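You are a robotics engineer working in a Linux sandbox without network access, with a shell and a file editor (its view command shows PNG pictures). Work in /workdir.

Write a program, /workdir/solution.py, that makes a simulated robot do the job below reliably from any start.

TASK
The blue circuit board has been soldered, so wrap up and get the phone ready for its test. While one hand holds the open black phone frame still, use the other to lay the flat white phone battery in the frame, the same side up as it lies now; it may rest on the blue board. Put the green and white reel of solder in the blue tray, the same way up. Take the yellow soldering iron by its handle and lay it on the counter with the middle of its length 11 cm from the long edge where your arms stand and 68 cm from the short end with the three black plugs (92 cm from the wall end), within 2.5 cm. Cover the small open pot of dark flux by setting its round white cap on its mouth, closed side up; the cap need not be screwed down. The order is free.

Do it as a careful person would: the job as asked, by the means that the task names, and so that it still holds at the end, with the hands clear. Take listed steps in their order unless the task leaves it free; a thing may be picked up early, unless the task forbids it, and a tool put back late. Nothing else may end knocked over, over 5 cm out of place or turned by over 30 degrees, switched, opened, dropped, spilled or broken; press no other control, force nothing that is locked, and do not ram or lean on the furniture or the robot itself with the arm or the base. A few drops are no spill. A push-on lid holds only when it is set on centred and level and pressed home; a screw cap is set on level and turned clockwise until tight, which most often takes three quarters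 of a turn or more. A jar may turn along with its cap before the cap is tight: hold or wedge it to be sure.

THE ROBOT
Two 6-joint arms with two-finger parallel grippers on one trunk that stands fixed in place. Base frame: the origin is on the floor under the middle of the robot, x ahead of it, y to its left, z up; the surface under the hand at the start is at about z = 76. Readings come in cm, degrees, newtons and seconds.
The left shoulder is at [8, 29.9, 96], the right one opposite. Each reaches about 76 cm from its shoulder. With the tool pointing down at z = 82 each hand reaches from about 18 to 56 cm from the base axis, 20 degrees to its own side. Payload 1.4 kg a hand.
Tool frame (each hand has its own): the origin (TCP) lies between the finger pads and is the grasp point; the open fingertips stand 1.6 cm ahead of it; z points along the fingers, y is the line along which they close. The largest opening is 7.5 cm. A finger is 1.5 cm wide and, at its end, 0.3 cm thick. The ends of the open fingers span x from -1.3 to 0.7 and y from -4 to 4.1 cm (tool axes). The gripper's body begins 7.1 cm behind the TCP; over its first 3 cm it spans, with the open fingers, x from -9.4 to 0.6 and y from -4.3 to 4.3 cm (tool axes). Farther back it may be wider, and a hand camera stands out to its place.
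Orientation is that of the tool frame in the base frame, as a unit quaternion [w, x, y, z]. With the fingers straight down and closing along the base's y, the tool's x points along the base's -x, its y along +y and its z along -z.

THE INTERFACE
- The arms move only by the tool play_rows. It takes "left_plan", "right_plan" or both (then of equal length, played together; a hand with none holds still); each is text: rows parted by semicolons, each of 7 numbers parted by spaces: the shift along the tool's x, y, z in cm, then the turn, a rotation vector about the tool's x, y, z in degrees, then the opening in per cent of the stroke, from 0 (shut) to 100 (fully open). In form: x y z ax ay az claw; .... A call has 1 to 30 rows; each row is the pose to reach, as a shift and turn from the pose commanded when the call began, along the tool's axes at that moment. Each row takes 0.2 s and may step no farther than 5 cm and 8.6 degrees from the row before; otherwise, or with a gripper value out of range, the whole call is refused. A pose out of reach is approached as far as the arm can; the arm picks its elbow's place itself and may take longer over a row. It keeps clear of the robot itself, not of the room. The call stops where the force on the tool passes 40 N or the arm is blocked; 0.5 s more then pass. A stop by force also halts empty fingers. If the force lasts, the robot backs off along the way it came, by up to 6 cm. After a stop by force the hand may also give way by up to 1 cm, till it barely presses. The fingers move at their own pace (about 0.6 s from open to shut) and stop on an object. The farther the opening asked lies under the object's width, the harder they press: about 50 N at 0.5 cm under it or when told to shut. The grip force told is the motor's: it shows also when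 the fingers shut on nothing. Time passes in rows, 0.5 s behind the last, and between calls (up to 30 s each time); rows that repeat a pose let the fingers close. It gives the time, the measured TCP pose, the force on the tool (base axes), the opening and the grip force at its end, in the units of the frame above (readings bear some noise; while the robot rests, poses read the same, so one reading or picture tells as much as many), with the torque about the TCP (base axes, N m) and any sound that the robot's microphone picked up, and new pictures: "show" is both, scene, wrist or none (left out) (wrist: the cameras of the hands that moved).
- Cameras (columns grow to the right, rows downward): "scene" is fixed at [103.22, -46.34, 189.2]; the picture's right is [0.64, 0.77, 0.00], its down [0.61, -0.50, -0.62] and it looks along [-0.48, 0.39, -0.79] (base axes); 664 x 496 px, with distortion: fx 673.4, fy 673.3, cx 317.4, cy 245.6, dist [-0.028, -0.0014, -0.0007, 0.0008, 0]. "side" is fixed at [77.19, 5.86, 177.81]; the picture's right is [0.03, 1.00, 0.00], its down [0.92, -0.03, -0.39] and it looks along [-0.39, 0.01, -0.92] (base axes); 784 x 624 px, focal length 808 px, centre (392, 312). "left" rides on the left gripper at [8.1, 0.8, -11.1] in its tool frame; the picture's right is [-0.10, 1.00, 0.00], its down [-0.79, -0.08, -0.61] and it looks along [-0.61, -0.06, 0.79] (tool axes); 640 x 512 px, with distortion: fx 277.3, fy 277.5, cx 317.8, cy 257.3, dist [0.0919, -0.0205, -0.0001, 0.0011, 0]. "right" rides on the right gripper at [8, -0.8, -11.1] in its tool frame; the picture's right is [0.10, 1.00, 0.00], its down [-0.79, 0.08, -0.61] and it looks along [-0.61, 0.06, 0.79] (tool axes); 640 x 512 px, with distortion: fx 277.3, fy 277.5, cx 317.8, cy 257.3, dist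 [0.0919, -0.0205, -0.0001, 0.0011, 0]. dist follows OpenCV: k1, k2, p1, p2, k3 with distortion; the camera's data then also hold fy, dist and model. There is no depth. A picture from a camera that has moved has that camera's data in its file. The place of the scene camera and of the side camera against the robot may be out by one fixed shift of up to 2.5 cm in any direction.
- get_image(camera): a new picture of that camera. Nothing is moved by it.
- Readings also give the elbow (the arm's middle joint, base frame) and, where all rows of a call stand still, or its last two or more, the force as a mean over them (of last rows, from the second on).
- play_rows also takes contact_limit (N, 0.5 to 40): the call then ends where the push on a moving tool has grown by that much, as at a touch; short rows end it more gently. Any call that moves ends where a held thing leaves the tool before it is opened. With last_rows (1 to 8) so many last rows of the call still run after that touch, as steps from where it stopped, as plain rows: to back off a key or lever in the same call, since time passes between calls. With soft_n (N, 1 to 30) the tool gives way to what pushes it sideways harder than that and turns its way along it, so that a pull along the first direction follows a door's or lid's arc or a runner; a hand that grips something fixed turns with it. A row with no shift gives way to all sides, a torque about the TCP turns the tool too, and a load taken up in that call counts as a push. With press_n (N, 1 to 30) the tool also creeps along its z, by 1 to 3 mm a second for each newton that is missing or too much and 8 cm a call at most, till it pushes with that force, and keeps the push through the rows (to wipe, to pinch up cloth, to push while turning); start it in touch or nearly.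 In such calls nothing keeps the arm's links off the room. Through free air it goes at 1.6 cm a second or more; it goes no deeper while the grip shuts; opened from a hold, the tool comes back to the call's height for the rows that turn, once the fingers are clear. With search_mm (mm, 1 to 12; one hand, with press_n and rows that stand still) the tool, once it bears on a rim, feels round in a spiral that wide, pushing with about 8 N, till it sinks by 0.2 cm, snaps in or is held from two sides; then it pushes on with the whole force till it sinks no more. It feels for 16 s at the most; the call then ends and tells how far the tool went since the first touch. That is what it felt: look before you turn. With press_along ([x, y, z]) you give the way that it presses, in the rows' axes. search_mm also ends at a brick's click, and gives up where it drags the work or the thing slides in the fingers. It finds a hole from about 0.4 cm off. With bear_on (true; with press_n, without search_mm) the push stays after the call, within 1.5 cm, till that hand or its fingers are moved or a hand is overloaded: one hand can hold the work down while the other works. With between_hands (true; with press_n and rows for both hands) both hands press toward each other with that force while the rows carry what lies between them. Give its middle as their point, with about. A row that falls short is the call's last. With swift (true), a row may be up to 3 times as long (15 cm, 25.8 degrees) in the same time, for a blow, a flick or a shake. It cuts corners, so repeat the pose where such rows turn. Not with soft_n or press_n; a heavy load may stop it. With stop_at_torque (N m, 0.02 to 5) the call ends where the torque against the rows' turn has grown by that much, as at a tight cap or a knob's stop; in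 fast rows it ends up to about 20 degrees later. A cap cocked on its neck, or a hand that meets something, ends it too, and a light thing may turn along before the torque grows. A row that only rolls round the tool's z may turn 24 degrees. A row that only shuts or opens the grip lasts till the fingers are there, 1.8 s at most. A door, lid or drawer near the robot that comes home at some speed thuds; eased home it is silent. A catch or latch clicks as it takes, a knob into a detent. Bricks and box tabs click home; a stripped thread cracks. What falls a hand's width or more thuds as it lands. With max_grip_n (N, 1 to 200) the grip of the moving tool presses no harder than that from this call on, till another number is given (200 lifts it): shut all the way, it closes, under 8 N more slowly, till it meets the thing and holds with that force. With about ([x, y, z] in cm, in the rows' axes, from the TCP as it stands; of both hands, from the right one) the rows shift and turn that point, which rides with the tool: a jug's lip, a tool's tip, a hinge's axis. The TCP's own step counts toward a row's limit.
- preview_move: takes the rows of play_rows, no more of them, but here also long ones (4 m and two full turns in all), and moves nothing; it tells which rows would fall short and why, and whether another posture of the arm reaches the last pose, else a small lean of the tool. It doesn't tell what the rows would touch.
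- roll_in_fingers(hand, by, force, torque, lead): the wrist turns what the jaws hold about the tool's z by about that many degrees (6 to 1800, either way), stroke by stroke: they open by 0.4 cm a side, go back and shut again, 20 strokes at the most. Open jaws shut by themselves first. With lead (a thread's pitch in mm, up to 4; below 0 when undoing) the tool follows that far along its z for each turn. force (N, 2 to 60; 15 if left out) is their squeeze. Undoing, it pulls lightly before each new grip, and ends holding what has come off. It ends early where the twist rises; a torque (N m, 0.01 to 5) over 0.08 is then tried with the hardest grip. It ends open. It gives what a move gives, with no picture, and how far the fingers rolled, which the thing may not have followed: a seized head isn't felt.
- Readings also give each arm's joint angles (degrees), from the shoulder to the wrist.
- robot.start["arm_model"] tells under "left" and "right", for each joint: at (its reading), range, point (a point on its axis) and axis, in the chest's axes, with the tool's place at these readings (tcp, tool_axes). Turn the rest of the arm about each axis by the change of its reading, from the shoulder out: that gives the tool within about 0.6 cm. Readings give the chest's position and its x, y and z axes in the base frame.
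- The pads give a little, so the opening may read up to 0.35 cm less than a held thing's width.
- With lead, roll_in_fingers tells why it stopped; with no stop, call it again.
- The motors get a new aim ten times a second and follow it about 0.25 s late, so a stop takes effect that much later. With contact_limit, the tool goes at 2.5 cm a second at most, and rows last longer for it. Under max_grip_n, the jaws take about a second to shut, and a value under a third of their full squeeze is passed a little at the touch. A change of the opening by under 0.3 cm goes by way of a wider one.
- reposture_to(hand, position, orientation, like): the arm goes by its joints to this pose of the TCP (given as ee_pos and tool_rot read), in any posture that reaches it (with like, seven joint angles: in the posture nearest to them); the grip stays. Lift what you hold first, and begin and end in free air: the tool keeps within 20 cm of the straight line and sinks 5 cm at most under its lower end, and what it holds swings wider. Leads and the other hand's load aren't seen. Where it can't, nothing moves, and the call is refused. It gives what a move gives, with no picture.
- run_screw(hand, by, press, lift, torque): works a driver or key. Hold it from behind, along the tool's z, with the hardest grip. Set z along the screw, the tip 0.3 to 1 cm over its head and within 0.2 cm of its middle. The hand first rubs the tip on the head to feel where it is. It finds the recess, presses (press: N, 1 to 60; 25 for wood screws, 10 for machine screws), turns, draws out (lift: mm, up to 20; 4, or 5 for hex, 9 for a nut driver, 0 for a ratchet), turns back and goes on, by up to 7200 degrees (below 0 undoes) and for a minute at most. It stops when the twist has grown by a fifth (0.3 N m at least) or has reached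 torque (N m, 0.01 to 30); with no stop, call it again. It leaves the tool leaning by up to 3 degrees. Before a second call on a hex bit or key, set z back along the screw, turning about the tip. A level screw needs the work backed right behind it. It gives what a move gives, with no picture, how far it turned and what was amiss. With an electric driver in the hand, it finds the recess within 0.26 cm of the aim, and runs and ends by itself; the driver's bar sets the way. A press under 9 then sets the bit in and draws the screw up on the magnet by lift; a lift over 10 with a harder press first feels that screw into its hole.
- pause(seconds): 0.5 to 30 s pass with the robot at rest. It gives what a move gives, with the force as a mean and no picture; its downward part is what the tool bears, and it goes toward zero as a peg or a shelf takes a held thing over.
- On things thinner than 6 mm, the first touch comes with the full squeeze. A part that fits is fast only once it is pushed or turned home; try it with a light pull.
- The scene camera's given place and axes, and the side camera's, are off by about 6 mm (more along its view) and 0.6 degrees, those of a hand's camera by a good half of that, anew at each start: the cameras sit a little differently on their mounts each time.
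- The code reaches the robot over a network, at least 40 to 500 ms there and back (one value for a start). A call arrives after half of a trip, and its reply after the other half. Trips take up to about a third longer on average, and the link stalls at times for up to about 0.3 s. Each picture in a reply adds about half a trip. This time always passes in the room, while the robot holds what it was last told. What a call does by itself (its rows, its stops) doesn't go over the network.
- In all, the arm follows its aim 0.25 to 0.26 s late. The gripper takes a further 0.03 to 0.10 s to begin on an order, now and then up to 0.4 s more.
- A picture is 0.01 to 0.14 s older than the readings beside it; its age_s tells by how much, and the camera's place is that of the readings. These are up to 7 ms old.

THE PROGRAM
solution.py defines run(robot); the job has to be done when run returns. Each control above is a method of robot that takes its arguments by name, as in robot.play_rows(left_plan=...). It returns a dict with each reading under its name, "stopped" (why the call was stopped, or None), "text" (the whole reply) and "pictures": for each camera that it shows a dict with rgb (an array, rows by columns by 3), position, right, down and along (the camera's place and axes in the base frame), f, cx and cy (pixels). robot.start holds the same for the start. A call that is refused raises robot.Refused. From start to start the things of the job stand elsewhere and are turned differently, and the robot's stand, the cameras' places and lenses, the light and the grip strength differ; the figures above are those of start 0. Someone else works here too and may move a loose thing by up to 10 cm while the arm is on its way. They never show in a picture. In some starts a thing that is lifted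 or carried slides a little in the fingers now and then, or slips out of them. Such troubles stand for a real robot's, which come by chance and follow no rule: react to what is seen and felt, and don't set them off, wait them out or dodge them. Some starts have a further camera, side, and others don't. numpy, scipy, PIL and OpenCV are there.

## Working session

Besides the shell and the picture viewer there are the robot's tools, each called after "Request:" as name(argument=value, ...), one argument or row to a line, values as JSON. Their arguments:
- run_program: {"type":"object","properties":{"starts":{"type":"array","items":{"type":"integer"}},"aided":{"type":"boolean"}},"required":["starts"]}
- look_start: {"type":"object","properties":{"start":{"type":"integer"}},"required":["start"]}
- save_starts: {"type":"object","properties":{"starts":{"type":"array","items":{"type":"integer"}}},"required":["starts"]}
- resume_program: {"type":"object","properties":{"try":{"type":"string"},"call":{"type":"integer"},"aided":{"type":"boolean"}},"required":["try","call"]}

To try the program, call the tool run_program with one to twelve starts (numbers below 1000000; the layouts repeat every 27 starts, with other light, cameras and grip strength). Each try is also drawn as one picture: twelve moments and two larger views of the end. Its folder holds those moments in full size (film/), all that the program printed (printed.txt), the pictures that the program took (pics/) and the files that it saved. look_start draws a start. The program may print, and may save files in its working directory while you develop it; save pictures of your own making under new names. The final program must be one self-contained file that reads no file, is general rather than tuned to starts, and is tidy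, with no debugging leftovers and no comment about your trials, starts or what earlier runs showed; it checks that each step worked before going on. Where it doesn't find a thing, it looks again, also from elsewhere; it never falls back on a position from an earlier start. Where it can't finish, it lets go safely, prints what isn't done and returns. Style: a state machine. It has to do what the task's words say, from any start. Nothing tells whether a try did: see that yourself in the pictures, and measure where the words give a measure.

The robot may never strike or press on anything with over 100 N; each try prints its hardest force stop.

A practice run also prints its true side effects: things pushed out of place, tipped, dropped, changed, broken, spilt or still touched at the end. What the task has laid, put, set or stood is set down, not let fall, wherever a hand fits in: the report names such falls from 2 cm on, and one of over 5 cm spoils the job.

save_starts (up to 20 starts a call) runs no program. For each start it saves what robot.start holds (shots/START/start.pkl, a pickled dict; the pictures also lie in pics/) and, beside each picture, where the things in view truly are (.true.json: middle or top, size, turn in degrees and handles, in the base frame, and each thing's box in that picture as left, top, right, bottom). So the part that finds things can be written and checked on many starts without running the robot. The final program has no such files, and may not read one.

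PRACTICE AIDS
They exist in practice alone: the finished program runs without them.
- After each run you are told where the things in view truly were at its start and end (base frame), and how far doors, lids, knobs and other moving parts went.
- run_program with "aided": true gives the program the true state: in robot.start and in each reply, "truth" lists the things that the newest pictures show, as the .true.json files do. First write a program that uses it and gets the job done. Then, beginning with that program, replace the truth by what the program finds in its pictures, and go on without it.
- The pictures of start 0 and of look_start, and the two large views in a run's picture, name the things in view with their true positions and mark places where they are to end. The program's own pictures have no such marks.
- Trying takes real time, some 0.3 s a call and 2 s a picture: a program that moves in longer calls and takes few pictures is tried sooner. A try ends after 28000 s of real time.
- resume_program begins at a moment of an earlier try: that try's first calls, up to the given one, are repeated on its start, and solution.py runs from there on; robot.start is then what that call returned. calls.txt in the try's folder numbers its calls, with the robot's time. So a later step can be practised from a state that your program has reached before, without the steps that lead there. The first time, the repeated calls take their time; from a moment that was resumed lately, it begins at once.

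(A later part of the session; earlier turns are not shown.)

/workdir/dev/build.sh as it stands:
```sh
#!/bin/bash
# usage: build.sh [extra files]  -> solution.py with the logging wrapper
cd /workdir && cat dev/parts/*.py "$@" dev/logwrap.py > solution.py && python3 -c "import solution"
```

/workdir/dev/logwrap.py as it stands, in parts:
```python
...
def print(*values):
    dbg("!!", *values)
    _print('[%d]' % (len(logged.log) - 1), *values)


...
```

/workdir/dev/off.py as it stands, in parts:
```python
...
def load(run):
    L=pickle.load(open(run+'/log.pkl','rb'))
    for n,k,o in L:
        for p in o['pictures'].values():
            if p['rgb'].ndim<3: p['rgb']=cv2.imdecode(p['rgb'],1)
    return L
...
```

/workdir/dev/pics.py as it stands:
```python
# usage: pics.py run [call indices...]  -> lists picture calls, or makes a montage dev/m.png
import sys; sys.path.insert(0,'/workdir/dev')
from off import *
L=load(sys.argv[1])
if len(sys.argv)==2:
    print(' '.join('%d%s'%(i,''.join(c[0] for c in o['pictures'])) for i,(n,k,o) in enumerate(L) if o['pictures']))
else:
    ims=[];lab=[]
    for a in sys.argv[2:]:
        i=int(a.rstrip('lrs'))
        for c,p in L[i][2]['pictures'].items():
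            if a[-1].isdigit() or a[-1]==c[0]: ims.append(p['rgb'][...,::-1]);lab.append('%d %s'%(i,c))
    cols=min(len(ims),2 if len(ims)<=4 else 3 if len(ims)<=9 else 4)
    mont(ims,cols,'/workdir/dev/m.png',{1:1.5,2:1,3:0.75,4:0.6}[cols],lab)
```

View /workdir/runs/014_start11/film.png

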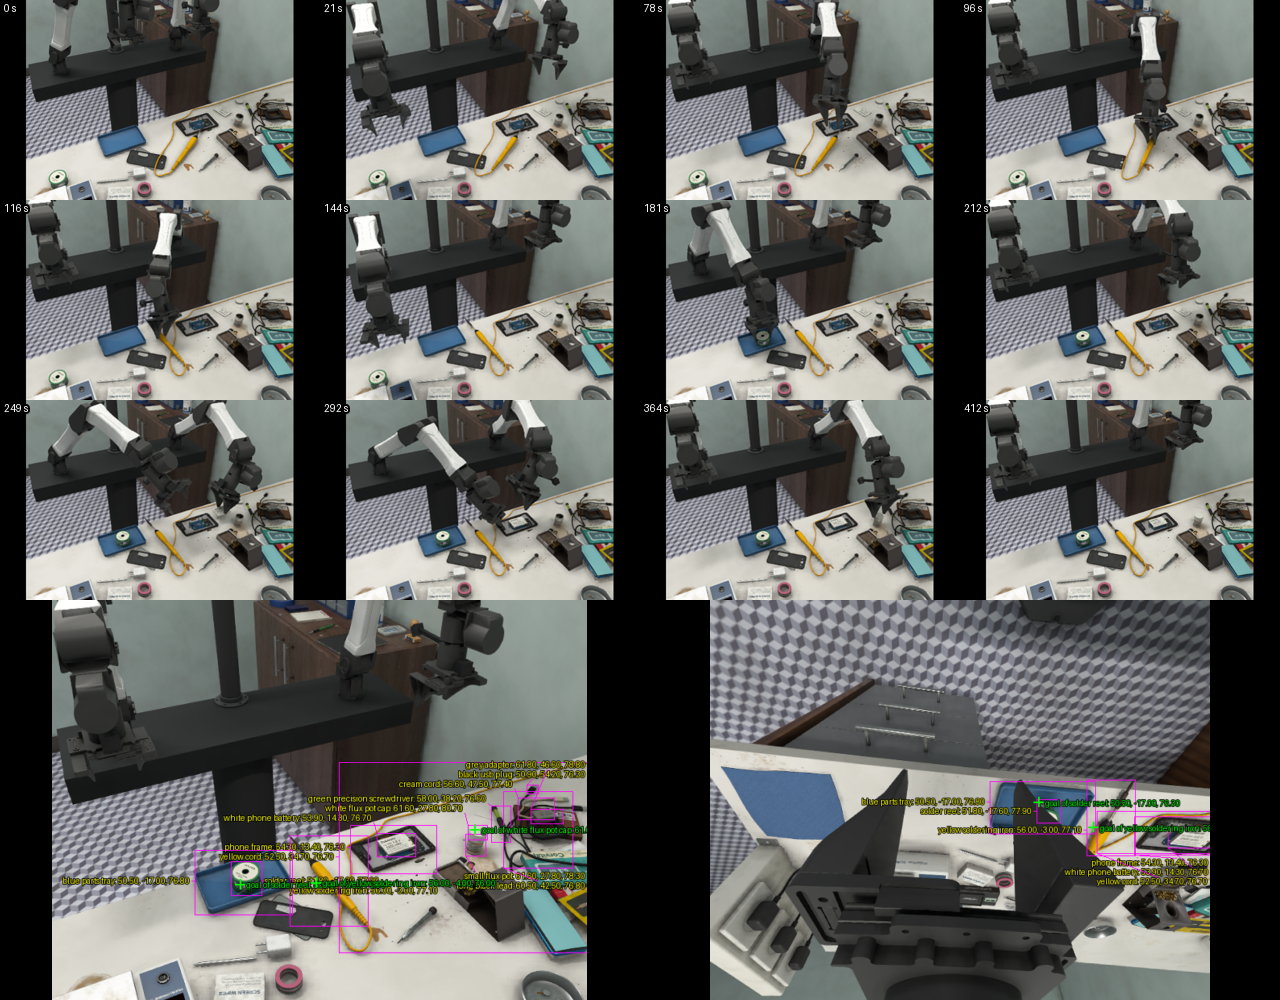

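```bash
cd /workdir; dev/build.sh; grep -v "lower\|rise\|errors" runs/014_start11/trace.txt | cut -c1-150
```

```text
[0] survey 
[18]    edge 0.86 1.05 -0.27 0.32
[18]    corner [57.71 -5.15 76.  ]
[18]    find iron 0.92 [65.33  4.09 76.  ] 119.22
[18]    find tray 0.82 [ 52.57 -17.55  76.  ] -0.73
[18]    find reel 0.52 [ 60.92 -41.81  75.98] 0.00
[18]    find frame 0.35 [56.65 12.55 75.87] 87.49
[18]    find battery 0.65 [54.39 27.13 76.  ] 12.76
[18]    find pot 0.67 [63.97 27.15 76.  ] -0.00
[18]    find cap 0.82 [52.25 38.22 76.  ] -0.01
[18] choose 
[19] locate iron
[23]    find iron 0.91 [65.48  4.06 76.  ] 119.22
[23] approach iron
[23]    plan 6.53 heading -50.77 10.11 lean 38.00 roll [ 12.54 -11.1 ] width 2.00 offset 0.00 goal [57.71 -4.6  76.1 ] -179.85
[26]    confirm iron 0.92 [ 0.65 -0.91] 0.51
[26] grasp iron
[35]    height -0.06
[37]    gap 2.18
[37] lift iron
[43] carry iron
[45] set_down iron
[54]    height 0.54
[62] locate iron
[66]    find iron 0.87 [57.62 -4.39 76.  ] -176.58
[66] choose iron
[67] locate reel
[71]    find tray 0.81 [ 52.5 -17.5  76. ] -0.73
[75]    find reel 0.54 [ 60.91 -41.77  76.08] 0.00
[75] approach reel
[75]    plan 0.14 heading -0.00 -0.00 lean 28.00 roll [0. 0.] width 5.40 offset 0.00 goal [ 52.5 -17.5  76.4] 0.00
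[78]    confirm reel 0.62 [-0.15 -0.13] 0
[78] grasp reel
[86]    height 0.14
[88]    gap 5.13
[88] lift reel
[94] carry reel
[96]    tray 0.99
[96] set_down reel
[106]    height 0.03
[112] locate reel
[116]    find tray 0.71 [ 52.56 -17.56  76.  ] -0.73
[116]    find reel 0.42 [ 52.77 -17.21  76.44] -0.00
[116] choose reel
[117] locate battery
[121]    find frame 0.38 [56.68 12.49 76.02] 87.73
[125]    find battery 0.49 [54.3  27.17 76.19] 13.16
[125] approach battery
[125]    plan 1.29 heading 13.16 -92.27 lean 28.00 roll [ 0. -0.] width 4.50 offset 0.00 goal [56.74 14.09 76.52] -92.27
[128]    confirm battery 0.15 [ 0.05 -0.04] 0.10
[128] grasp battery
[139]    height -0.27
[141]    gap 4.41
[141] lift battery
[147] hold battery
[150]    confirm frame 0.33 [-0.02  0.68] 1.50
[166]    height -0.03 [-7.2 -2.5  5.3]
[166] carry battery
[168] set_down battery
[178]    height 0.29
[195] locate battery
[199]    find frame 0.25 [56.51 12.53 75.99] 89.54
[199]    find battery 0.61 [56.1  13.41 76.63] 87.54
[199] choose battery
[200] locate cap
[204]    find pot 0.65 [63.87 27.17 76.18] -0.00
[208]    find cap 0.83 [52.3  38.31 76.06] 0.00
[208] approach cap
[208]    plan 0.44 heading -20.00 0.00 lean 28.00 roll [0. 0.] width 3.45 offset -0.00 goal [63.87 27.17 80.38] 20.00
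[211]    confirm cap 0.20 [ 0.06 -0.06] 0
[211] grasp cap
[221]    height -0.08
[223]    gap 3.37
[223] lift cap
[229] carry cap
[231]    confirm pot 0.51 [0.19 0.08] 0
[231] cover cap
[236]    height 0.54 [-0.24  0.15 -0.48]
[237] nudge cap
[240]    nudge [-0.03 -0.36 -0.03]
[246] locate cap
[250]    find pot 0.01 [61.58 27.76 76.  ] -0.00
[250]    find lid 0.95 [63.88 26.88 80.45] 1.21 [ 0.01 -0.02]
[250]    find pot 0.01 [61.63 27.74 76.01] 0.00
[250]    find lid 0.96 [63.88 26.88 80.45] 1.10 [ 0.02 -0.01]
[250] choose cap
[250] review cap
[250] choose cap
[251] locate iron
[255]    find iron 0.88 [57.53 -4.18 76.  ] -177.09
[255] choose iron
[256] locate reel
[260]    find tray 0.71 [ 52.49 -17.63  76.  ] -0.73
[260]    find reel 0.59 [ 52.74 -17.3   76.48] 0.00
[260] choose reel
[261] locate battery
[265]    find frame 0.25 [56.43 12.51 75.95] 89.60
[265]    find battery 0.68 [56.04 13.4  76.57] 87.71
[265] choose battery
[265] review cap
[265] finish cap
```

Request:
run_program(
  starts=[0,1,2,5,6,7,8,9,13,15,16,17],
  aided=true,
)

```text
start 0: the program ran to its end; ended at 415 s after 259 calls; force stops 0; side effects: none; picture: runs/015_start0/film.png
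truly, at the start (base frame, cm): phone frame middle [49.5, 18.5, 76.3], turned -92.0 degrees; white phone battery middle [45.3, 33.0, 76.3], turned 71.0 degrees; solder reel middle [52.3, -28.6, 77.5], turned 61.0 degrees; blue parts tray top [45.5, -12.0, 76.3], turned -90.0 degrees; yellow soldering iron middle [58.3, 10.1, 77.1], turned 121.0 degrees; repair counter top [54.0, 23.0, 76.0], turned -90.0 degrees; white flux pot cap middle [44.8, 44.0, 76.5], turned -90.0 degrees; small flux pot middle [55.6, 32.9, 78.3], turned -78.0 degrees; blue parts tray middle [45.5, -12.0, 76.8], turned -90.0 degrees; warmer key middle [63.7, -30.2, 81.6], slid to -0.0 (shut 0.0, open 0.2); steel pry rod middle [60.8, -20.5, 76.3], turned -108.0 degrees; metal shield plate middle [55.2, -7.5, 76.5], turned -128.0 degrees; screen warmer middle [66.2, -39.5, 79.3], turned -90.0 degrees; white wall charger middle [62.0, -12.7, 77.1], turned -105.0 degrees; glass screen guard middle [56.7, -7.0, 76.1], turned -151.0 degrees; black back cover middle [57.4, -7.1, 76.3], turned -128.0 degrees
truly, at the end (base frame, cm): phone frame middle [49.1, 18.5, 76.3], turned -88.0 degrees; white phone battery middle [49.1, 19.5, 76.7], turned -90.0 degrees; solder reel middle [47.1, -12.3, 77.9], turned 61.0 degrees; blue parts tray top [45.5, -12.0, 76.3], turned -90.0 degrees; yellow soldering iron middle [51.3, 1.6, 77.1], turned -172.0 degrees; repair counter top [54.0, 23.0, 76.0], turned -90.0 degrees; white flux pot cap middle [55.7, 33.0, 80.7], turned -70.0 degrees; small flux pot middle [55.7, 33.0, 78.3], turned -78.0 degrees; yellow cord middle [47.6, 39.8, 76.7]; burnt flux crumb middle [53.2, 33.2, 76.1], turned -90.0 degrees; green precision screwdriver middle [53.0, 43.2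, 76.6], turned -25.0 degrees; blue circuit board middle [49.9, 19.9, 76.4], turned -92.0 degrees; tiny port board middle [54.4, 21.4, 76.1], turned -91.0 degrees; black speaker module middle [58.5, 26.8, 76.2], turned -77.0 degrees; cream cord middle [51.6, 52.5, 77.4]; long black lead middle [55.5, 47.5, 76.8]
truly, parts that move: warmer key slides from 0 (shut) to 2 (open) mm: -0 at the start, -0 to -0 on the way, -0 at the end

start 1: the program ran to its end; ended at 389 s after 266 calls; force stops 0; side effects: none; picture: runs/015_start1/film.png
truly, at the start (base frame, cm): phone frame middle [44.5, 13.5, 76.3], turned -92.0 degrees; white phone battery middle [41.9, 27.9, 76.3], turned -134.0 degrees; solder reel middle [44.5, -34.3, 77.5], turned -101.0 degrees; blue parts tray top [40.5, -17.0, 76.3], turned -90.0 degrees; yellow soldering iron middle [53.3, 5.1, 77.1], turned 121.0 degrees; repair counter top [49.0, 18.0, 76.0], turned -90.0 degrees; white flux pot cap middle [39.8, 39.0, 76.5], turned -90.0 degrees; small flux pot middle [53.7, 31.0, 78.3], turned -82.0 degrees; yellow cord middle [41.9, 34.0, 76.7]; blue circuit board middle [45.1, 14.9, 76.4], turned -94.0 degrees; blue parts tray middle [40.5, -17.0, 76.8], turned -90.0 degrees; tiny port board middle [49.3, 16.3, 76.1], turned -90.0 degrees; green precision screwdriver middle [48.0, 38.2, 76.6], turned -25.0 degrees; black speaker module middle [53.5, 21.8, 76.2], turned -77.0 degrees; metal shield plate middle [50.2, -12.5, 76.5], turned -128.0 degrees; green charging board middle [55.2, 23.7, 76.1], turned -58.0 degrees
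truly, at the end (base frame, cm): phone frame middle [44.1, 13.4, 76.3], turned -89.0 degrees; white phone battery middle [44.3, 14.5, 76.7], turned 89.0 degrees; solder reel middle [39.8, -16.0, 77.9], turned -122.0 degrees; blue parts tray top [40.5, -17.0, 76.3], turned -90.0 degrees; yellow soldering iron middle [46.2, -3.4, 77.1], turned -174.0 degrees; repair counter top [49.0, 18.0, 76.0], turned -90.0 degrees; white flux pot cap middle [53.7, 31.0, 80.7], turned -110.0 degrees; small flux pot middle [53.7, 31.0, 78.3], turned -82.0 degrees; yellow cord middle [42.5, 34.7, 76.7]; green precision screwdriver middle [48.0, 38.2, 76.6], turned -25.0 degrees; burnt flux crumb middle [48.2, 28.2, 76.1], turned -90.0 degrees; cream cord middle [46.6, 47.5, 77.4]; long black lead middle [50.5, 42.5, 76.8]; grey adapter middle [51.8, 46.6, 78.8], turned -106.0 degrees; thin black wire middle [52.8, 38.2, 76.2]; blue parts tray middle [40.5, -17.0, 76.8], turned -90.0 degrees
truly, parts that move: warmer key slides from 0 (shut) to 2 (open) mm: -0 at the start, -0 to -0 on the way, -0 at the end

start 2: the program ran to its end; ended at 480 s after 254 calls; force stops 0; side effects: none; picture: runs/015_start2/film.png
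truly, at the start (base frame, cm): phone frame middle [49.5, 13.5, 76.3], turned -92.0 degrees; white phone battery middle [47.5, 26.1, 76.3], turned 16.0 degrees; solder reel middle [46.7, -42.7, 77.5], turned -72.0 degrees; blue parts tray top [45.5, -17.0, 76.3], turned -90.0 degrees; yellow soldering iron middle [58.3, 5.1, 77.1], turned 121.0 degrees; repair counter top [54.0, 18.0, 76.0], turned -90.0 degrees; white flux pot cap middle [44.8, 39.0, 76.5], turned -90.0 degrees; small flux pot middle [57.2, 28.1, 78.3], turned 16.0 degrees; yellow cord middle [46.9, 34.0, 76.7]; blue circuit board middle [50.1, 14.9, 76.4], turned -94.0 degrees; blue parts tray middle [45.5, -17.0, 76.8], turned -90.0 degrees; tiny port board middle [54.3, 16.3, 76.1], turned -90.0 degrees; green precision screwdriver middle [53.0, 38.2, 76.6], turned -25.0 degrees; black speaker module middle [58.5, 21.8, 76.2], turned -77.0 degrees; green charging board middle [60.2, 23.7, 76.1], turned -58.0 degrees; metal shield plate middle [55.2, -12.5, 76.5], turned -128.0 degrees
truly, at the end (base frame, cm): phone frame middle [49.4, 13.3, 76.3], turned -91.0 degrees; white phone battery middle [49.6, 14.5, 76.7], turned -93.0 degrees; solder reel middle [44.9, -17.1, 77.9], turned -73.0 degrees; blue parts tray top [45.5, -17.0, 76.3], turned -90.0 degrees; yellow soldering iron middle [50.8, -3.3, 77.1], turned -174.0 degrees; repair counter top [54.0, 18.0, 76.0], turned -90.0 degrees; white flux pot cap middle [57.4, 27.6, 80.7], turned -122.0 degrees; small flux pot middle [57.4, 27.6, 78.3], turned 16.0 degrees; yellow cord middle [47.5, 34.7, 76.7]; green precision screwdriver middle [53.0, 38.2, 76.6], turned -25.0 degrees; cream cord middle [51.6, 47.5, 77.4]; blue parts tray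 middle [45.5, -17.0, 76.8], turned -90.0 degrees; long black lead middle [55.5, 42.5, 76.8]; grey adapter middle [56.8, 46.6, 78.8], turned -106.0 degrees; thin black wire middle [57.8, 38.2, 76.2]; black usb plug middle [45.9, 54.2, 76.3], turned 116.0 degrees
truly, parts that move: warmer key slides from 0 (shut) to 2 (open) mm: -0 at the start, -0 to -0 on the way, -0 at the end; top steel drawer slides from 0 (shut) to 465 (open) mm: 0 at the start, 0 to 0 on the way, 0 at the end

start 5: the program ran to its end; ended at 391 s after 264 calls; force stops 0; side effects: none; picture: runs/015_start5/film.png
truly, at the start (base frame, cm): phone frame middle [49.5, 18.5, 76.3], turned -92.0 degrees; white phone battery middle [45.3, 33.1, 76.3], turned 168.0 degrees; solder reel middle [51.7, -26.3, 77.5], turned -91.0 degrees; blue parts tray top [45.5, -12.0, 76.3], turned -90.0 degrees; yellow soldering iron middle [58.3, 10.1, 77.1], turned 121.0 degrees; repair counter top [54.0, 23.0, 76.0], turned -90.0 degrees; white flux pot cap middle [44.8, 44.0, 76.5], turned -90.0 degrees; small flux pot middle [50.6, 35.4, 78.3], turned -8.0 degrees; yellow cord middle [46.9, 39.0, 76.7]; blue parts tray middle [45.5, -12.0, 76.8], turned -90.0 degrees; blue circuit board middle [50.1, 19.9, 76.4], turned -94.0 degrees; tiny port board middle [54.3, 21.3, 76.1], turned -90.0 degrees; green precision screwdriver middle [53.0, 43.2, 76.6], turned -25.0 degrees; black speaker module middle [58.5, 26.8, 76.2], turned -77.0 degrees; metal shield plate middle [55.2, -7.5, 76.5], turned -128.0 degrees; green charging board middle [60.2, 28.7, 76.1], turned -58.0 degrees
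truly, at the end (base frame, cm): phone frame middle [49.4, 18.3, 76.3], turned -91.0 degrees; white phone battery middle [49.5, 19.5, 76.7], turned 88.0 degrees; solder reel middle [44.8, -11.7, 77.9], turned -91.0 degrees; blue parts tray top [45.5, -12.0, 76.3], turned -90.0 degrees; yellow soldering iron middle [51.6, 1.6, 77.1], turned -173.0 degrees; repair counter top [54.0, 23.0, 76.0], turned -90.0 degrees; white flux pot cap middle [50.8, 35.2, 80.7], turned -94.0 degrees; small flux pot middle [50.8, 35.2, 78.3], turned -8.0 degrees; yellow cord middle [47.5, 39.8, 76.7]; burnt flux crumb middle [53.2, 33.2, 76.1], turned -90.0 degrees; green precision screwdriver middle [53.0, 43.2, 76.6], turned -25.0 degrees; blue circuit board middle [50.1, 19.8, 76.4], turned -94.0 degrees; tiny port board middle [54.4, 21.3, 76.1], turned -91.0 degrees; black speaker module middle [58.5, 26.8, 76.2], turned -77.0 degrees; long black lead middle [55.5, 47.5, 76.8]; thin black wire middle [57.8, 43.2, 76.2]
truly, parts that move: warmer key slides from 0 (shut) to 2 (open) mm: -0 at the start, -0 to -0 on the way, -0 at the end

start 6: the program ran to its end; ended at 481 s after 255 calls; force stops 0; side effects: none; picture: runs/015_start6/film.png
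truly, at the start (base frame, cm): phone frame middle [44.5, 13.5, 76.3], turned -92.0 degrees; white phone battery middle [43.4, 27.0, 76.3], turned -10.0 degrees; solder reel middle [46.2, -42.9, 77.5], turned 107.0 degrees; blue parts tray top [40.5, -17.0, 76.3], turned -90.0 degrees; yellow soldering iron middle [53.3, 5.1, 77.1], turned 121.0 degrees; repair counter top [49.0, 18.0, 76.0], turned -90.0 degrees; white flux pot cap middle [39.8, 39.0, 76.5], turned -90.0 degrees; small flux pot middle [54.3, 30.8, 78.3], turned -11.0 degrees; blue parts tray middle [40.5, -17.0, 76.8], turned -90.0 degrees; blue circuit board middle [45.1, 14.9, 76.4], turned -94.0 degrees; tiny port board middle [49.3, 16.3, 76.1], turned -90.0 degrees; yellow cord middle [41.9, 34.0, 76.7]; metal shield plate middle [50.2, -12.5, 76.5], turned -128.0 degrees; black speaker module middle [53.5, 21.8, 76.2], turned -77.0 degrees; glass screen guard middle [51.7, -12.0, 76.1], turned -151.0 degrees; black back cover middle [52.4, -12.1, 76.3], turned -128.0 degrees
truly, at the end (base frame, cm): phone frame middle [44.2, 13.4, 76.3], turned -89.0 degrees; white phone battery middle [44.1, 14.3, 76.7], turned -91.0 degrees; solder reel middle [42.5, -16.8, 77.9], turned 89.0 degrees; blue parts tray top [40.5, -17.0, 76.3], turned -90.0 degrees; yellow soldering iron middle [45.9, -3.7, 77.1], turned -172.0 degrees; repair counter top [49.0, 18.0, 76.0], turned -90.0 degrees; white flux pot cap middle [54.4, 30.6, 80.7], turned -110.0 degrees; small flux pot middle [54.4, 30.6, 78.3], turned -11.0 degrees; yellow cord middle [42.5, 34.8, 76.7]; green precision screwdriver middle [48.0, 38.2, 76.6], turned -25.0 degrees; burnt flux crumb middle [48.2, 28.2, 76.1], turned -90.0 degrees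; cream cord middle [46.6, 47.5, 77.4]; long black lead middle [50.5, 42.5, 76.8]; blue parts tray middle [40.5, -17.0, 76.8], turned -90.0 degrees; grey adapter middle [51.8, 46.6, 78.8], turned -106.0 degrees; thin black wire middle [52.8, 38.2, 76.2]
truly, parts that move: warmer key slides from 0 (shut) to 2 (open) mm: -0 at the start, -0 to -0 on the way, -0 at the end; top steel drawer slides from 0 (shut) to 465 (open) mm: 0 at the start, 0 to 0 on the way, 0 at the end

start 7: the program ran to its end; ended at 439 s after 265 calls; force stops 0; side effects: none; picture: runs/015_start7/film.png
truly, at the start (base frame, cm): phone frame middle [49.5, 18.4, 76.3], turned -92.0 degrees; white phone battery middle [47.4, 27.9, 76.6], turned 169.0 degrees; solder reel middle [49.1, -25.1, 77.5], turned 83.0 degrees; blue parts tray top [45.5, -12.0, 76.3], turned -90.0 degrees; yellow soldering iron middle [58.3, 10.1, 77.1], turned 121.0 degrees; repair counter top [54.0, 23.0, 76.0], turned -90.0 degrees; white flux pot cap middle [44.8, 44.0, 76.5], turned -90.0 degrees; small flux pot middle [55.1, 37.0, 78.3], turned 73.0 degrees; blue parts tray middle [45.5, -12.0, 76.8], turned -90.0 degrees; blue circuit board middle [50.1, 19.9, 76.4], turned -94.0 degrees; yellow cord middle [46.9, 39.0, 76.7]; tiny port board middle [54.3, 21.3, 76.1], turned -90.0 degrees; black speaker module middle [58.5, 26.8, 76.2], turned -77.0 degrees; metal shield plate middle [55.2, -7.5, 76.5], turned -128.0 degrees; green precision screwdriver middle [53.0, 43.2, 76.6], turned -25.0 degrees; green charging board middle [60.2, 28.7, 76.1], turned -58.0 degrees
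truly, at the end (base frame, cm): phone frame middle [49.1, 18.6, 76.3], turned -89.0 degrees; white phone battery middle [49.1, 19.7, 76.7], turned 89.0 degrees; solder reel middle [47.4, -11.9, 77.9], turned 83.0 degrees; blue parts tray top [45.5, -12.0, 76.3], turned -90.0 degrees; yellow soldering iron middle [51.7, 1.3, 77.1], turned -172.0 degrees; repair counter top [54.0, 23.0, 76.0], turned -90.0 degrees; white flux pot cap middle [55.2, 36.7, 80.7], turned -70.0 degrees; small flux pot middle [55.2, 36.7, 78.3], turned 73.0 degrees; yellow cord middle [47.5, 39.8, 76.7]; burnt flux crumb middle [53.2, 33.2, 76.1], turned -90.0 degrees; green precision screwdriver middle [53.0, 43.2, 76.6], turned -25.0 degrees; blue circuit board middle [49.9, 19.9, 76.4], turned -94.0 degrees; tiny port board middle [54.5, 21.3, 76.1], turned -92.0 degrees; black speaker module middle [58.5, 26.8, 76.2], turned -77.0 degrees; long black lead middle [55.5, 47.5, 76.8]; cream cord middle [51.6, 52.5, 77.4]
truly, parts that move: warmer key slides from 0 (shut) to 2 (open) mm: -0 at the start, -0 to -0 on the way, -0 at the end

start 8: the program ran to its end; ended at 381 s after 263 calls; force stops 0; side effects: none; picture: runs/015_start8/film.png
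truly, at the start (base frame, cm): phone frame middle [54.5, 18.5, 76.3], turned -92.0 degrees; white phone battery middle [49.9, 31.1, 76.5], turned 7.0 degrees; solder reel middle [56.8, -39.0, 77.5], turned 167.0 degrees; blue parts tray top [50.5, -12.0, 76.3], turned -90.0 degrees; yellow soldering iron middle [63.3, 10.1, 77.1], turned 121.0 degrees; repair counter top [59.0, 23.0, 76.0], turned -90.0 degrees; white flux pot cap middle [49.8, 44.0, 76.5], turned -90.0 degrees; small flux pot middle [61.0, 35.2, 78.3], turned 84.0 degrees; blue parts tray middle [50.5, -12.0, 76.8], turned -90.0 degrees; yellow cord middle [51.9, 39.0, 76.7]; blue circuit board middle [55.1, 19.9, 76.4], turned -94.0 degrees; tiny port board middle [59.3, 21.3, 76.1], turned -90.0 degrees; green precision screwdriver middle [58.0, 43.2, 76.6], turned -25.0 degrees; metal shield plate middle [60.2, -7.5, 76.5], turned -128.0 degrees; black speaker module middle [63.5, 26.8, 76.2], turned -77.0 degrees; glass screen guard middle [61.7, -7.0, 76.1], turned -151.0 degrees
truly, at the end (base frame, cm): phone frame middle [54.2, 18.4, 76.3], turned -91.0 degrees; white phone battery middle [54.4, 19.9, 76.7], turned -92.0 degrees; solder reel middle [51.0, -10.4, 77.9], turned 173.0 degrees; blue parts tray top [50.5, -12.0, 76.3], turned -90.0 degrees; yellow soldering iron middle [56.6, 0.8, 77.1], turned -166.0 degrees; repair counter top [59.0, 23.0, 76.0], turned -90.0 degrees; white flux pot cap middle [61.1, 35.0, 80.7], turned -82.0 degrees; small flux pot middle [61.1, 35.0, 78.3], turned 84.0 degrees; yellow cord middle [52.6, 39.9, 76.7]; burnt flux crumb middle [58.2, 33.2, 76.1], turned -90.0 degrees; blue circuit board middle [54.9, 19.8, 76.4], turned -94.0 degrees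; green precision screwdriver middle [58.0, 43.2, 76.6], turned -25.0 degrees; tiny port board middle [59.3, 21.3, 76.1], turned -90.0 degrees; cream cord middle [56.6, 52.5, 77.4]; blue parts tray middle [50.5, -12.0, 76.8], turned -90.0 degrees; long black lead middle [60.5, 47.5, 76.8]
truly, parts that move: warmer key slides from 0 (shut) to 2 (open) mm: -0 at the start, -0 to -0 on the way, -0 at the end; top steel drawer slides from 0 (shut) to 465 (open) mm: 0 at the start, 0 to 0 on the way, 0 at the end

start 9: the program ran to its end; ended at 630 s after 320 calls; force stops 0; side effects: none; picture: runs/015_start9/film.png
truly, at the start (base frame, cm): phone frame middle [49.5, 13.5, 76.3], turned -92.0 degrees; white phone battery middle [44.6, 26.5, 76.5], turned 61.0 degrees; solder reel middle [50.4, -34.0, 77.5], turned 7.0 degrees; blue parts tray top [45.5, -17.0, 76.3], turned -90.0 degrees; yellow soldering iron middle [58.3, 5.1, 77.1], turned 121.0 degrees; repair counter top [54.0, 18.0, 76.0], turned -90.0 degrees; white flux pot cap middle [44.8, 39.0, 76.5], turned -90.0 degrees; small flux pot middle [58.4, 31.6, 78.3], turned -102.0 degrees; blue parts tray middle [45.5, -17.0, 76.8], turned -90.0 degrees; blue circuit board middle [50.1, 14.9, 76.4], turned -94.0 degrees; yellow cord middle [46.9, 34.0, 76.7]; tiny port board middle [54.3, 16.4, 76.1], turned -90.0 degrees; metal shield plate middle [55.2, -12.5, 76.5], turned -128.0 degrees; black speaker module middle [58.5, 21.8, 76.2], turned -77.0 degrees; glass screen guard middle [56.7, -12.0, 76.1], turned -151.0 degrees; green precision screwdriver middle [53.0, 38.2, 76.6], turned -25.0 degrees
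truly, at the end (base frame, cm): phone frame middle [49.2, 13.4, 76.3], turned -90.0 degrees; white phone battery middle [49.5, 14.6, 76.7], turned -95.0 degrees; solder reel middle [47.4, -23.3, 78.8], turned -5.0 degrees; blue parts tray top [45.6, -17.0, 76.3], turned -90.0 degrees; yellow soldering iron middle [51.0, -3.5, 77.1], turned -173.0 degrees; repair counter top [54.0, 18.0, 76.0], turned -90.0 degrees; white flux pot cap middle [58.8, 31.3, 80.7], turned -110.0 degrees; small flux pot middle [58.8, 31.3, 78.3], turned -102.0 degrees; yellow cord middle [47.4, 34.7, 76.7]; green precision screwdriver middle [53.0, 38.2, 76.6], turned -25.0 degrees; burnt flux crumb middle [53.2, 28.2, 76.1], turned -90.0 degrees; cream cord middle [51.6, 47.5, 77.4]; long black lead middle [55.5, 42.5, 76.8]; blue parts tray middle [45.6, -17.0, 76.8], turned -90.0 degrees; grey adapter middle [56.8, 46.6, 78.8], turned -106.0 degrees; thin black wire middle [57.8, 38.2, 76.2]
truly, parts that move: warmer key slides from 0 (shut) to 2 (open) mm: -0 at the start, -0 to -0 on the way, -0 at the end
[90] carry: a move was stopped: stopped in row 8 (right hand): the held thing left the tool; the commanded pose is now the measured one
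[320] Not done: put the reel of solder in the tray

start 13: the program ran to its end; ended at 395 s after 257 calls; force stops 0; side effects: none; picture: runs/015_start13/film.png
truly, at the start (base frame, cm): phone frame middle [49.5, 13.5, 76.3], turned -92.0 degrees; white phone battery middle [45.6, 29.7, 76.3], turned -26.0 degrees; solder reel middle [54.0, -30.6, 77.5], turned -179.0 degrees; blue parts tray top [45.5, -17.0, 76.3], turned -90.0 degrees; yellow soldering iron middle [58.3, 5.1, 77.1], turned 121.0 degrees; repair counter top [54.0, 18.0, 76.0], turned -90.0 degrees; white flux pot cap middle [44.8, 39.0, 76.5], turned -90.0 degrees; small flux pot middle [58.7, 30.4, 78.3], turned -83.0 degrees; blue circuit board middle [50.1, 14.9, 76.4], turned -94.0 degrees; blue parts tray middle [45.5, -17.0, 76.8], turned -90.0 degrees; yellow cord middle [46.9, 33.9, 76.7]; tiny port board middle [54.3, 16.3, 76.1], turned -90.0 degrees; metal shield plate middle [55.2, -12.5, 76.5], turned -128.0 degrees; black speaker module middle [58.5, 21.8, 76.2], turned -77.0 degrees; glass screen guard middle [56.7, -12.0, 76.1], turned -151.0 degrees; black back cover middle [57.4, -12.1, 76.3], turned -128.0 degrees
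truly, at the end (base frame, cm): phone frame middle [49.2, 13.4, 76.3], turned -90.0 degrees; white phone battery middle [49.5, 14.5, 76.7], turned -91.0 degrees; solder reel middle [46.1, -15.6, 77.9], turned -179.0 degrees; blue parts tray top [45.5, -17.0, 76.3], turned -90.0 degrees; yellow soldering iron middle [51.2, -3.8, 77.1], turned -171.0 degrees; repair counter top [54.0, 18.0, 76.0], turned -90.0 degrees; white flux pot cap middle [58.9, 30.0, 80.7], turned -112.0 degrees; small flux pot middle [58.9, 30.0, 78.3], turned -84.0 degrees; yellow cord middle [47.5, 34.6, 76.7]; green precision screwdriver middle [53.0, 38.2, 76.6], turned -25.0 degrees; burnt flux crumb middle [53.2, 28.2, 76.1], turned -90.0 degrees; blue parts tray middle [45.5, -17.0, 76.8], turned -90.0 degrees; cream cord middle [51.6, 47.5, 77.4]; long black lead middle [55.5, 42.5, 76.8]; grey adapter middle [56.8, 46.6, 78.8], turned -106.0 degrees; black usb plug middle [45.9, 54.2, 76.3], turned 116.0 degrees
truly, parts that move: warmer key slides from 0 (shut) to 2 (open) mm: -0 at the start, -0 to -0 on the way, -0 at the end

start 15: the program ran to its end; ended at 444 s after 296 calls; force stops 0; side effects: none; picture: runs/015_start15/film.png
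truly, at the start (base frame, cm): phone frame middle [49.5, 13.5, 76.3], turned -92.0 degrees; white phone battery middle [44.6, 26.9, 76.5], turned -73.0 degrees; solder reel middle [45.8, -34.9, 77.5], turned 5.0 degrees; blue parts tray top [45.5, -17.0, 76.3], turned -90.0 degrees; yellow soldering iron middle [58.3, 5.1, 77.1], turned 121.0 degrees; repair counter top [54.0, 18.0, 76.0], turned -90.0 degrees; white flux pot cap middle [44.8, 39.0, 76.5], turned -90.0 degrees; small flux pot middle [59.6, 30.6, 78.3], turned 148.0 degrees; yellow cord middle [46.9, 34.0, 76.7]; blue circuit board middle [50.1, 14.9, 76.4], turned -94.0 degrees; blue parts tray middle [45.5, -17.0, 76.8], turned -90.0 degrees; tiny port board middle [54.3, 16.3, 76.1], turned -90.0 degrees; green precision screwdriver middle [53.0, 38.2, 76.6], turned -25.0 degrees; black speaker module middle [58.5, 21.8, 76.2], turned -77.0 degrees; green charging board middle [60.2, 23.7, 76.1], turned -58.0 degrees; metal shield plate middle [55.2, -12.5, 76.5], turned -128.0 degrees
truly, at the end (base frame, cm): phone frame middle [49.4, 13.5, 76.3], turned -92.0 degrees; white phone battery middle [49.1, 14.7, 76.7], turned -92.0 degrees; solder reel middle [45.9, -18.0, 77.9], turned 0.0 degrees; blue parts tray top [45.5, -17.0, 76.3], turned -90.0 degrees; yellow soldering iron middle [51.2, -4.1, 77.1], turned -171.0 degrees; repair counter top [54.0, 18.0, 76.0], turned -90.0 degrees; white flux pot cap middle [59.8, 30.2, 80.7], turned -110.0 degrees; small flux pot middle [59.8, 30.2, 78.3], turned 148.0 degrees; yellow cord middle [47.5, 34.7, 76.7]; green precision screwdriver middle [53.0, 38.2, 76.6], turned -25.0 degrees; burnt flux crumb middle [53.2, 28.2, 76.1], turned -90.0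 degrees; cream cord middle [51.6, 47.5, 77.4]; long black lead middle [55.5, 42.5, 76.8]; blue parts tray middle [45.5, -17.0, 76.8], turned -90.0 degrees; grey adapter middle [56.8, 46.6, 78.8], turned -106.0 degrees; thin black wire middle [57.8, 38.2, 76.2]
truly, parts that move: warmer key slides from 0 (shut) to 2 (open) mm: -0 at the start, -0 to -0 on the way, -0 at the end
[141] hold: a move was stopped: stopped in row 11 (left hand): the held thing left the tool; the commanded pose is now the measured one

start 16: the program ran to its end; ended at 555 s after 294 calls; force stops 0; side effects: none; picture: runs/015_start16/film.png
truly, at the start (base frame, cm): phone frame middle [49.5, 13.5, 76.3], turned -92.0 degrees; white phone battery middle [47.4, 26.7, 76.3], turned 175.0 degrees; solder reel middle [43.9, -45.0, 77.5], turned -34.0 degrees; blue parts tray top [45.5, -17.0, 76.3], turned -90.0 degrees; yellow soldering iron middle [58.3, 5.1, 77.1], turned 121.0 degrees; repair counter top [54.0, 18.0, 76.0], turned -90.0 degrees; white flux pot cap middle [44.8, 39.0, 76.5], turned -90.0 degrees; small flux pot middle [57.5, 30.7, 78.3], turned 46.0 degrees; blue circuit board middle [50.1, 14.9, 76.4], turned -94.0 degrees; blue parts tray middle [45.5, -17.0, 76.8], turned -90.0 degrees; yellow cord middle [46.9, 34.0, 76.7]; tiny port board middle [54.3, 16.4, 76.1], turned -90.0 degrees; metal shield plate middle [55.2, -12.5, 76.5], turned -128.0 degrees; black speaker module middle [58.5, 21.8, 76.2], turned -77.0 degrees; glass screen guard middle [56.7, -12.0, 76.1], turned -151.0 degrees; black back cover middle [57.4, -12.1, 76.3], turned -128.0 degrees
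truly, at the end (base frame, cm): phone frame middle [49.2, 13.2, 76.3], turned -91.0 degrees; white phone battery middle [49.3, 14.4, 76.7], turned 88.0 degrees; solder reel middle [44.0, -17.5, 77.9], turned -72.0 degrees; blue parts tray top [45.5, -17.0, 76.3], turned -90.0 degrees; yellow soldering iron middle [51.1, -4.0, 77.1], turned -170.0 degrees; repair counter top [54.0, 18.0, 76.0], turned -90.0 degrees; white flux pot cap middle [57.4, 30.7, 80.7], turned -90.0 degrees; small flux pot middle [57.4, 30.7, 78.3], turned 46.0 degrees; yellow cord middle [47.5, 34.8, 76.7]; green precision screwdriver middle [53.0, 38.2, 76.6], turned -25.0 degrees; burnt flux crumb middle [53.2, 28.2, 76.1], turned -90.0 degrees; cream cord middle [51.6, 47.5, 77.4]; blue parts tray middle [45.5, -17.0, 76.8], turned -90.0 degrees; long black lead middle [55.5, 42.5, 76.8]; grey adapter middle [56.8, 46.6, 78.8], turned -106.0 degrees; thin black wire middle [57.8, 38.2, 76.2]
truly, parts that move: warmer key slides from 0 (shut) to 2 (open) mm: -0 at the start, -0 to -0 on the way, -0 at the end; top steel drawer slides from 0 (shut) to 465 (open) mm: 0 at the start, 0 to 0 on the way, 0 at the end
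[87] grasp: the fingers did not close on the reel

start 17: the program ran to its end; ended at 402 s after 256 calls; force stops 0; side effects: none; picture: runs/015_start17/film.png
truly, at the start (base frame, cm): phone frame middle [49.5, 18.5, 76.3], turned -92.0 degrees; white phone battery middle [45.2, 32.6, 76.3], turned -149.0 degrees; solder reel middle [49.2, -29.8, 77.5], turned -54.0 degrees; blue parts tray top [45.5, -12.0, 76.3], turned -90.0 degrees; yellow soldering iron middle [58.3, 10.1, 77.1], turned 121.0 degrees; repair counter top [54.0, 23.0, 76.0], turned -90.0 degrees; white flux pot cap middle [44.8, 44.0, 76.5], turned -90.0 degrees; small flux pot middle [59.7, 36.4, 78.3], turned -64.0 degrees; blue parts tray middle [45.5, -12.0, 76.8], turned -90.0 degrees; yellow cord middle [46.8, 39.0, 76.7]; blue circuit board middle [50.1, 19.9, 76.4], turned -94.0 degrees; tiny port board middle [54.3, 21.3, 76.1], turned -90.0 degrees; metal shield plate middle [55.2, -7.5, 76.5], turned -128.0 degrees; green precision screwdriver middle [53.0, 43.2, 76.6], turned -25.0 degrees; glass screen guard middle [56.7, -7.0, 76.1], turned -151.0 degrees; black speaker module middle [58.5, 26.8, 76.2], turned -77.0 degrees
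truly, at the end (base frame, cm): phone frame middle [49.6, 18.5, 76.3], turned -90.0 degrees; white phone battery middle [49.8, 19.5, 76.7], turned 89.0 degrees; solder reel middle [44.2, -12.1, 77.9], turned -74.0 degrees; blue parts tray top [45.5, -12.0, 76.3], turned -90.0 degrees; yellow soldering iron middle [51.5, 0.8, 77.1], turned -171.0 degrees; repair counter top [54.0, 23.0, 76.0], turned -90.0 degrees; white flux pot cap middle [59.6, 36.0, 80.7], turned -111.0 degrees; small flux pot middle [59.6, 36.0, 78.3], turned -65.0 degrees; yellow cord middle [47.4, 39.8, 76.7]; burnt flux crumb middle [53.2, 33.2, 76.1], turned -90.0 degrees; green precision screwdriver middle [53.0, 43.2, 76.6], turned -25.0 degrees; blue circuit board middle [50.4, 20.0, 76.4], turned -93.0 degrees; tiny port board middle [54.5, 21.4, 76.1], turned -91.0 degrees; black speaker module middle [58.5, 26.8, 76.2], turned -77.0 degrees; long black lead middle [55.5, 47.5, 76.8]; cream cord middle [51.6, 52.5, 77.4]
truly, parts that move: warmer key slides from 0 (shut) to 2 (open) mm: -0 at the start, -0 to -0 on the way, -0 at the end
```

```bash
cd /workdir; grep -v "lower\|rise\|errors" runs/015_start9/trace.txt | sed -n '/locate reel/,/locate battery/p' | head -60| cut -c1-130; echo; grep -v "lower\|rise\|errors" runs/015_start16/trace.txt | sed -n '/locate reel/,/locate battery/p' | head -30| cut -c1-130; python3 dev/pics.py runs/015_start9
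```

```text
[63] locate reel
[67]    find tray 0.88 [ 43.8  -15.94  76.  ] -1.09
[71]    find reel 0.81 [ 48.21 -31.82  76.11] -0.00
[71] approach reel
[71]    plan 0.16 heading -0.00 -0.00 lean 28.00 roll [0. 0.] width 5.40 offset 0.00 goal [ 43.8  -15.94  76.4 ] -0.00
[74]    confirm reel 0.75 [-0.17 -0.02] 0
[74] grasp reel
[82]    height 0.02
[84]    gap 5.21
[84] lift reel
[89] carry reel
[90] !! carry: a move was stopped: stopped in row 8 (right hand): the held thing left the tool; the commanded pose is now the meas
[90] recover reel
[95] choose reel
[96] locate reel
[100]    find tray 0.70 [ 43.86 -15.88  76.  ] -1.82
[100]    find reel 0.37 [ 45.85 -20.73  76.26] -0.00
[104]    find reel 0.15 [ 45.75 -20.81  76.5 ] -0.00
[104] survey reel
[122]    find tray 0.69 [ 43.99 -15.81  76.  ] -1.09
[122]    find reel 0.30 [ 45.93 -20.8   76.43] -0.01
[122]    find frame 0.34 [48.2  13.97 75.87] 88.62
[122]    find battery 0.49 [43.14 27.09 76.18] 61.11
[122]    find pot 0.47 [56.92 32.14 76.06] 0.00
[122]    find cap 0.65 [43.28 39.46 75.99] -0.16
[122] choose reel
[123] locate reel
[127]    find tray 0.71 [ 43.86 -16.06  76.  ] -1.82
[131]    find reel 0.19 [ 45.76 -20.81  76.4 ] -0.00
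[131] survey reel
[149]    find tray 0.67 [ 43.87 -15.75  76.  ] -1.82
[149]    find reel 0.34 [ 45.9  -20.78  76.47] -0.00
[149]    find frame 0.31 [48.19 14.03 75.89] 88.88
[149]    find battery 0.43 [43.1  27.04 76.22] 61.10
[149]    find pot 0.42 [57.   32.13 75.96] 0.00
[149]    find cap 0.58 [43.36 39.57 75.78] 0.02
[149] choose reel
[150] locate reel
[154]    find tray 0.71 [ 43.8 -16.   76. ] -1.82
[158]    find reel 0.17 [ 45.76 -20.81  76.46] -0.00
[158] survey reel
[176]    find tray 0.70 [ 43.87 -15.75  76.  ] -1.82
[176]    find reel 0.36 [ 45.89 -20.8   76.47] -0.00
[176]    find frame 0.31 [48.27 13.97 75.76] 88.46
[176]    find battery 0.41 [43.16 27.09 76.2 ] 60.98
[176]    find pot 0.50 [57.03 32.11 75.99] -0.00
[176]    find cap 0.57 [43.41 39.54 75.84] 0.00
[176] choose reel
[177] locate battery

[63] locate reel
[67]    find tray 0.83 [ 45.48 -16.6   76.  ] -0.36
[71]    find reel 0.81 [ 44.33 -43.71  76.09] -0.00
[71] approach reel
[71]    plan 0.17 heading 0.00 0.00 lean 28.00 roll [0. 0.] width 5.40 offset 0.00 goal [ 45.48 -16.6   76.4 ] -0.00
[74]    confirm reel 0.79 [-0.   -0.16] 0
[74] grasp reel
[85]    height 0.37
[87]    gap 5.79
[87] !! grasp: the fingers did not close on the reel
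[87] recover reel
[94] choose reel
[95] locate reel
[99]    find tray 0.85 [ 45.54 -16.66  76.  ] -0.36
[103]    find reel 0.75 [ 46.09 -43.99  76.02] 0.00
[103] approach reel
[103]    plan 0.16 heading -0.00 -0.00 lean 28.00 roll [0. 0.] width 5.40 offset -0.00 goal [ 45.54 -16.66  76.4 ] 0.00
[106]    confirm reel 0.78 [ 0.01 -0.13] 0
[106] grasp reel
[115]    height 0.20
[117]    gap 5.07
[117] lift reel
[122] carry reel
[124]    tray 0.93
[124] set_down reel
[133]    height -0.00
[139] locate reel
[143]    find tray 0.79 [ 45.47 -16.61  76.  ] -0.36
[143]    find reel 0.63 [ 44.97 -16.88  76.45] -0.00
[143] choose reel
0srls 4rl 6rl 8rl 10rl 12rl 14rl 16rl 18rl 21l 23l 26l 35l 43l 60l 62l 65r 67r 69r 71r 74r 84r 98r 100r 102r 104r 108rl 110rl 112rl 114rl 116rl 118rl 120rl 122rl 125r 127r 129r 131r 135rl 137rl 139rl 141rl 143rl 145rl 147rl 149rl 152r 154r 156r 158r 162rl 164rl 166rl 168rl 170rl 172rl 174rl 176rl 179l 181l 183l 185l 188l 200l 209r 226l 254l 256l 259l 261l 263l 265l 268l 281l 288l 306l 308l 311l 313l 316l 318l
```

```bash
cd /workdir; python3 dev/pics.py runs/015_start9 74 84 102 104; cp dev/m.png dev/m1.png; python3 dev/pics.py runs/015_start16 74 87 106 117; python3 - <<'E'
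import cv2,numpy as np
a=cv2.imread('/workdir/dev/m1.png');b=cv2.imread('/workdir/dev/m.png')
f=lambda im:np.hstack([im[r:r+400,c+120:c+520] for r in(0,512) for c in(0,640)])
cv2.imwrite('/workdir/dev/m.png',np.vstack([f(a),f(b)]))
E
python3 - <<'E'
import pickle
L=pickle.load(open('/workdir/runs/015_start9/log.pkl','rb'))
for i in(74,84,104): print(i,[t for t in L[i][2]['truth'] if 'reel' in t['name']])
L=pickle.load(open('/workdir/runs/015_start16/log.pkl','rb'))
for i in(74,87,106,117): print(i,[t for t in L[i][2]['truth'] if 'reel' in t['name']])
E
```

```text
74 [{'name': 'solder reel', 'centre': [50.4, -34.0, 77.5], 'size': [5.4, 7.7, 3.0], 'yaw': 7.0, 'tilt': 0, 'foot_top_z': [76.0, 79.0]}]
84 [{'name': 'solder reel', 'centre': [50.4, -33.9, 77.5], 'size': [5.4, 7.7, 3.0], 'yaw': 7.0, 'tilt': 0, 'foot_top_z': [76.0, 79.0]}]
104 [{'name': 'solder reel', 'centre': [47.4, -23.3, 78.8], 'size': [5.4, 7.7, 3.0], 'yaw': -5.0, 'tilt': 14, 'foot_top_z': [76.4, 81.2]}]
74 [{'name': 'solder reel', 'centre': [43.9, -45.0, 77.5], 'size': [5.4, 7.7, 3.0], 'yaw': -34.0, 'tilt': 0, 'foot_top_z': [76.0, 79.0]}]
87 [{'name': 'solder reel', 'centre': [44.4, -45.3, 77.9], 'size': [5.4, 7.7, 3.0], 'yaw': -32.0, 'tilt': 18, 'foot_top_z': [75.0, 80.8]}]
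106 [{'name': 'solder reel', 'centre': [45.5, -45.2, 77.5], 'size': [5.4, 7.7, 3.0], 'yaw': -43.0, 'tilt': 0, 'foot_top_z': [76.0, 79.0]}]
117 [{'name': 'solder reel', 'centre': [44.5, -44.5, 77.5], 'size': [5.4, 7.7, 3.0], 'yaw': -70.0, 'tilt': 0, 'foot_top_z': [76.0, 79.0]}]
```

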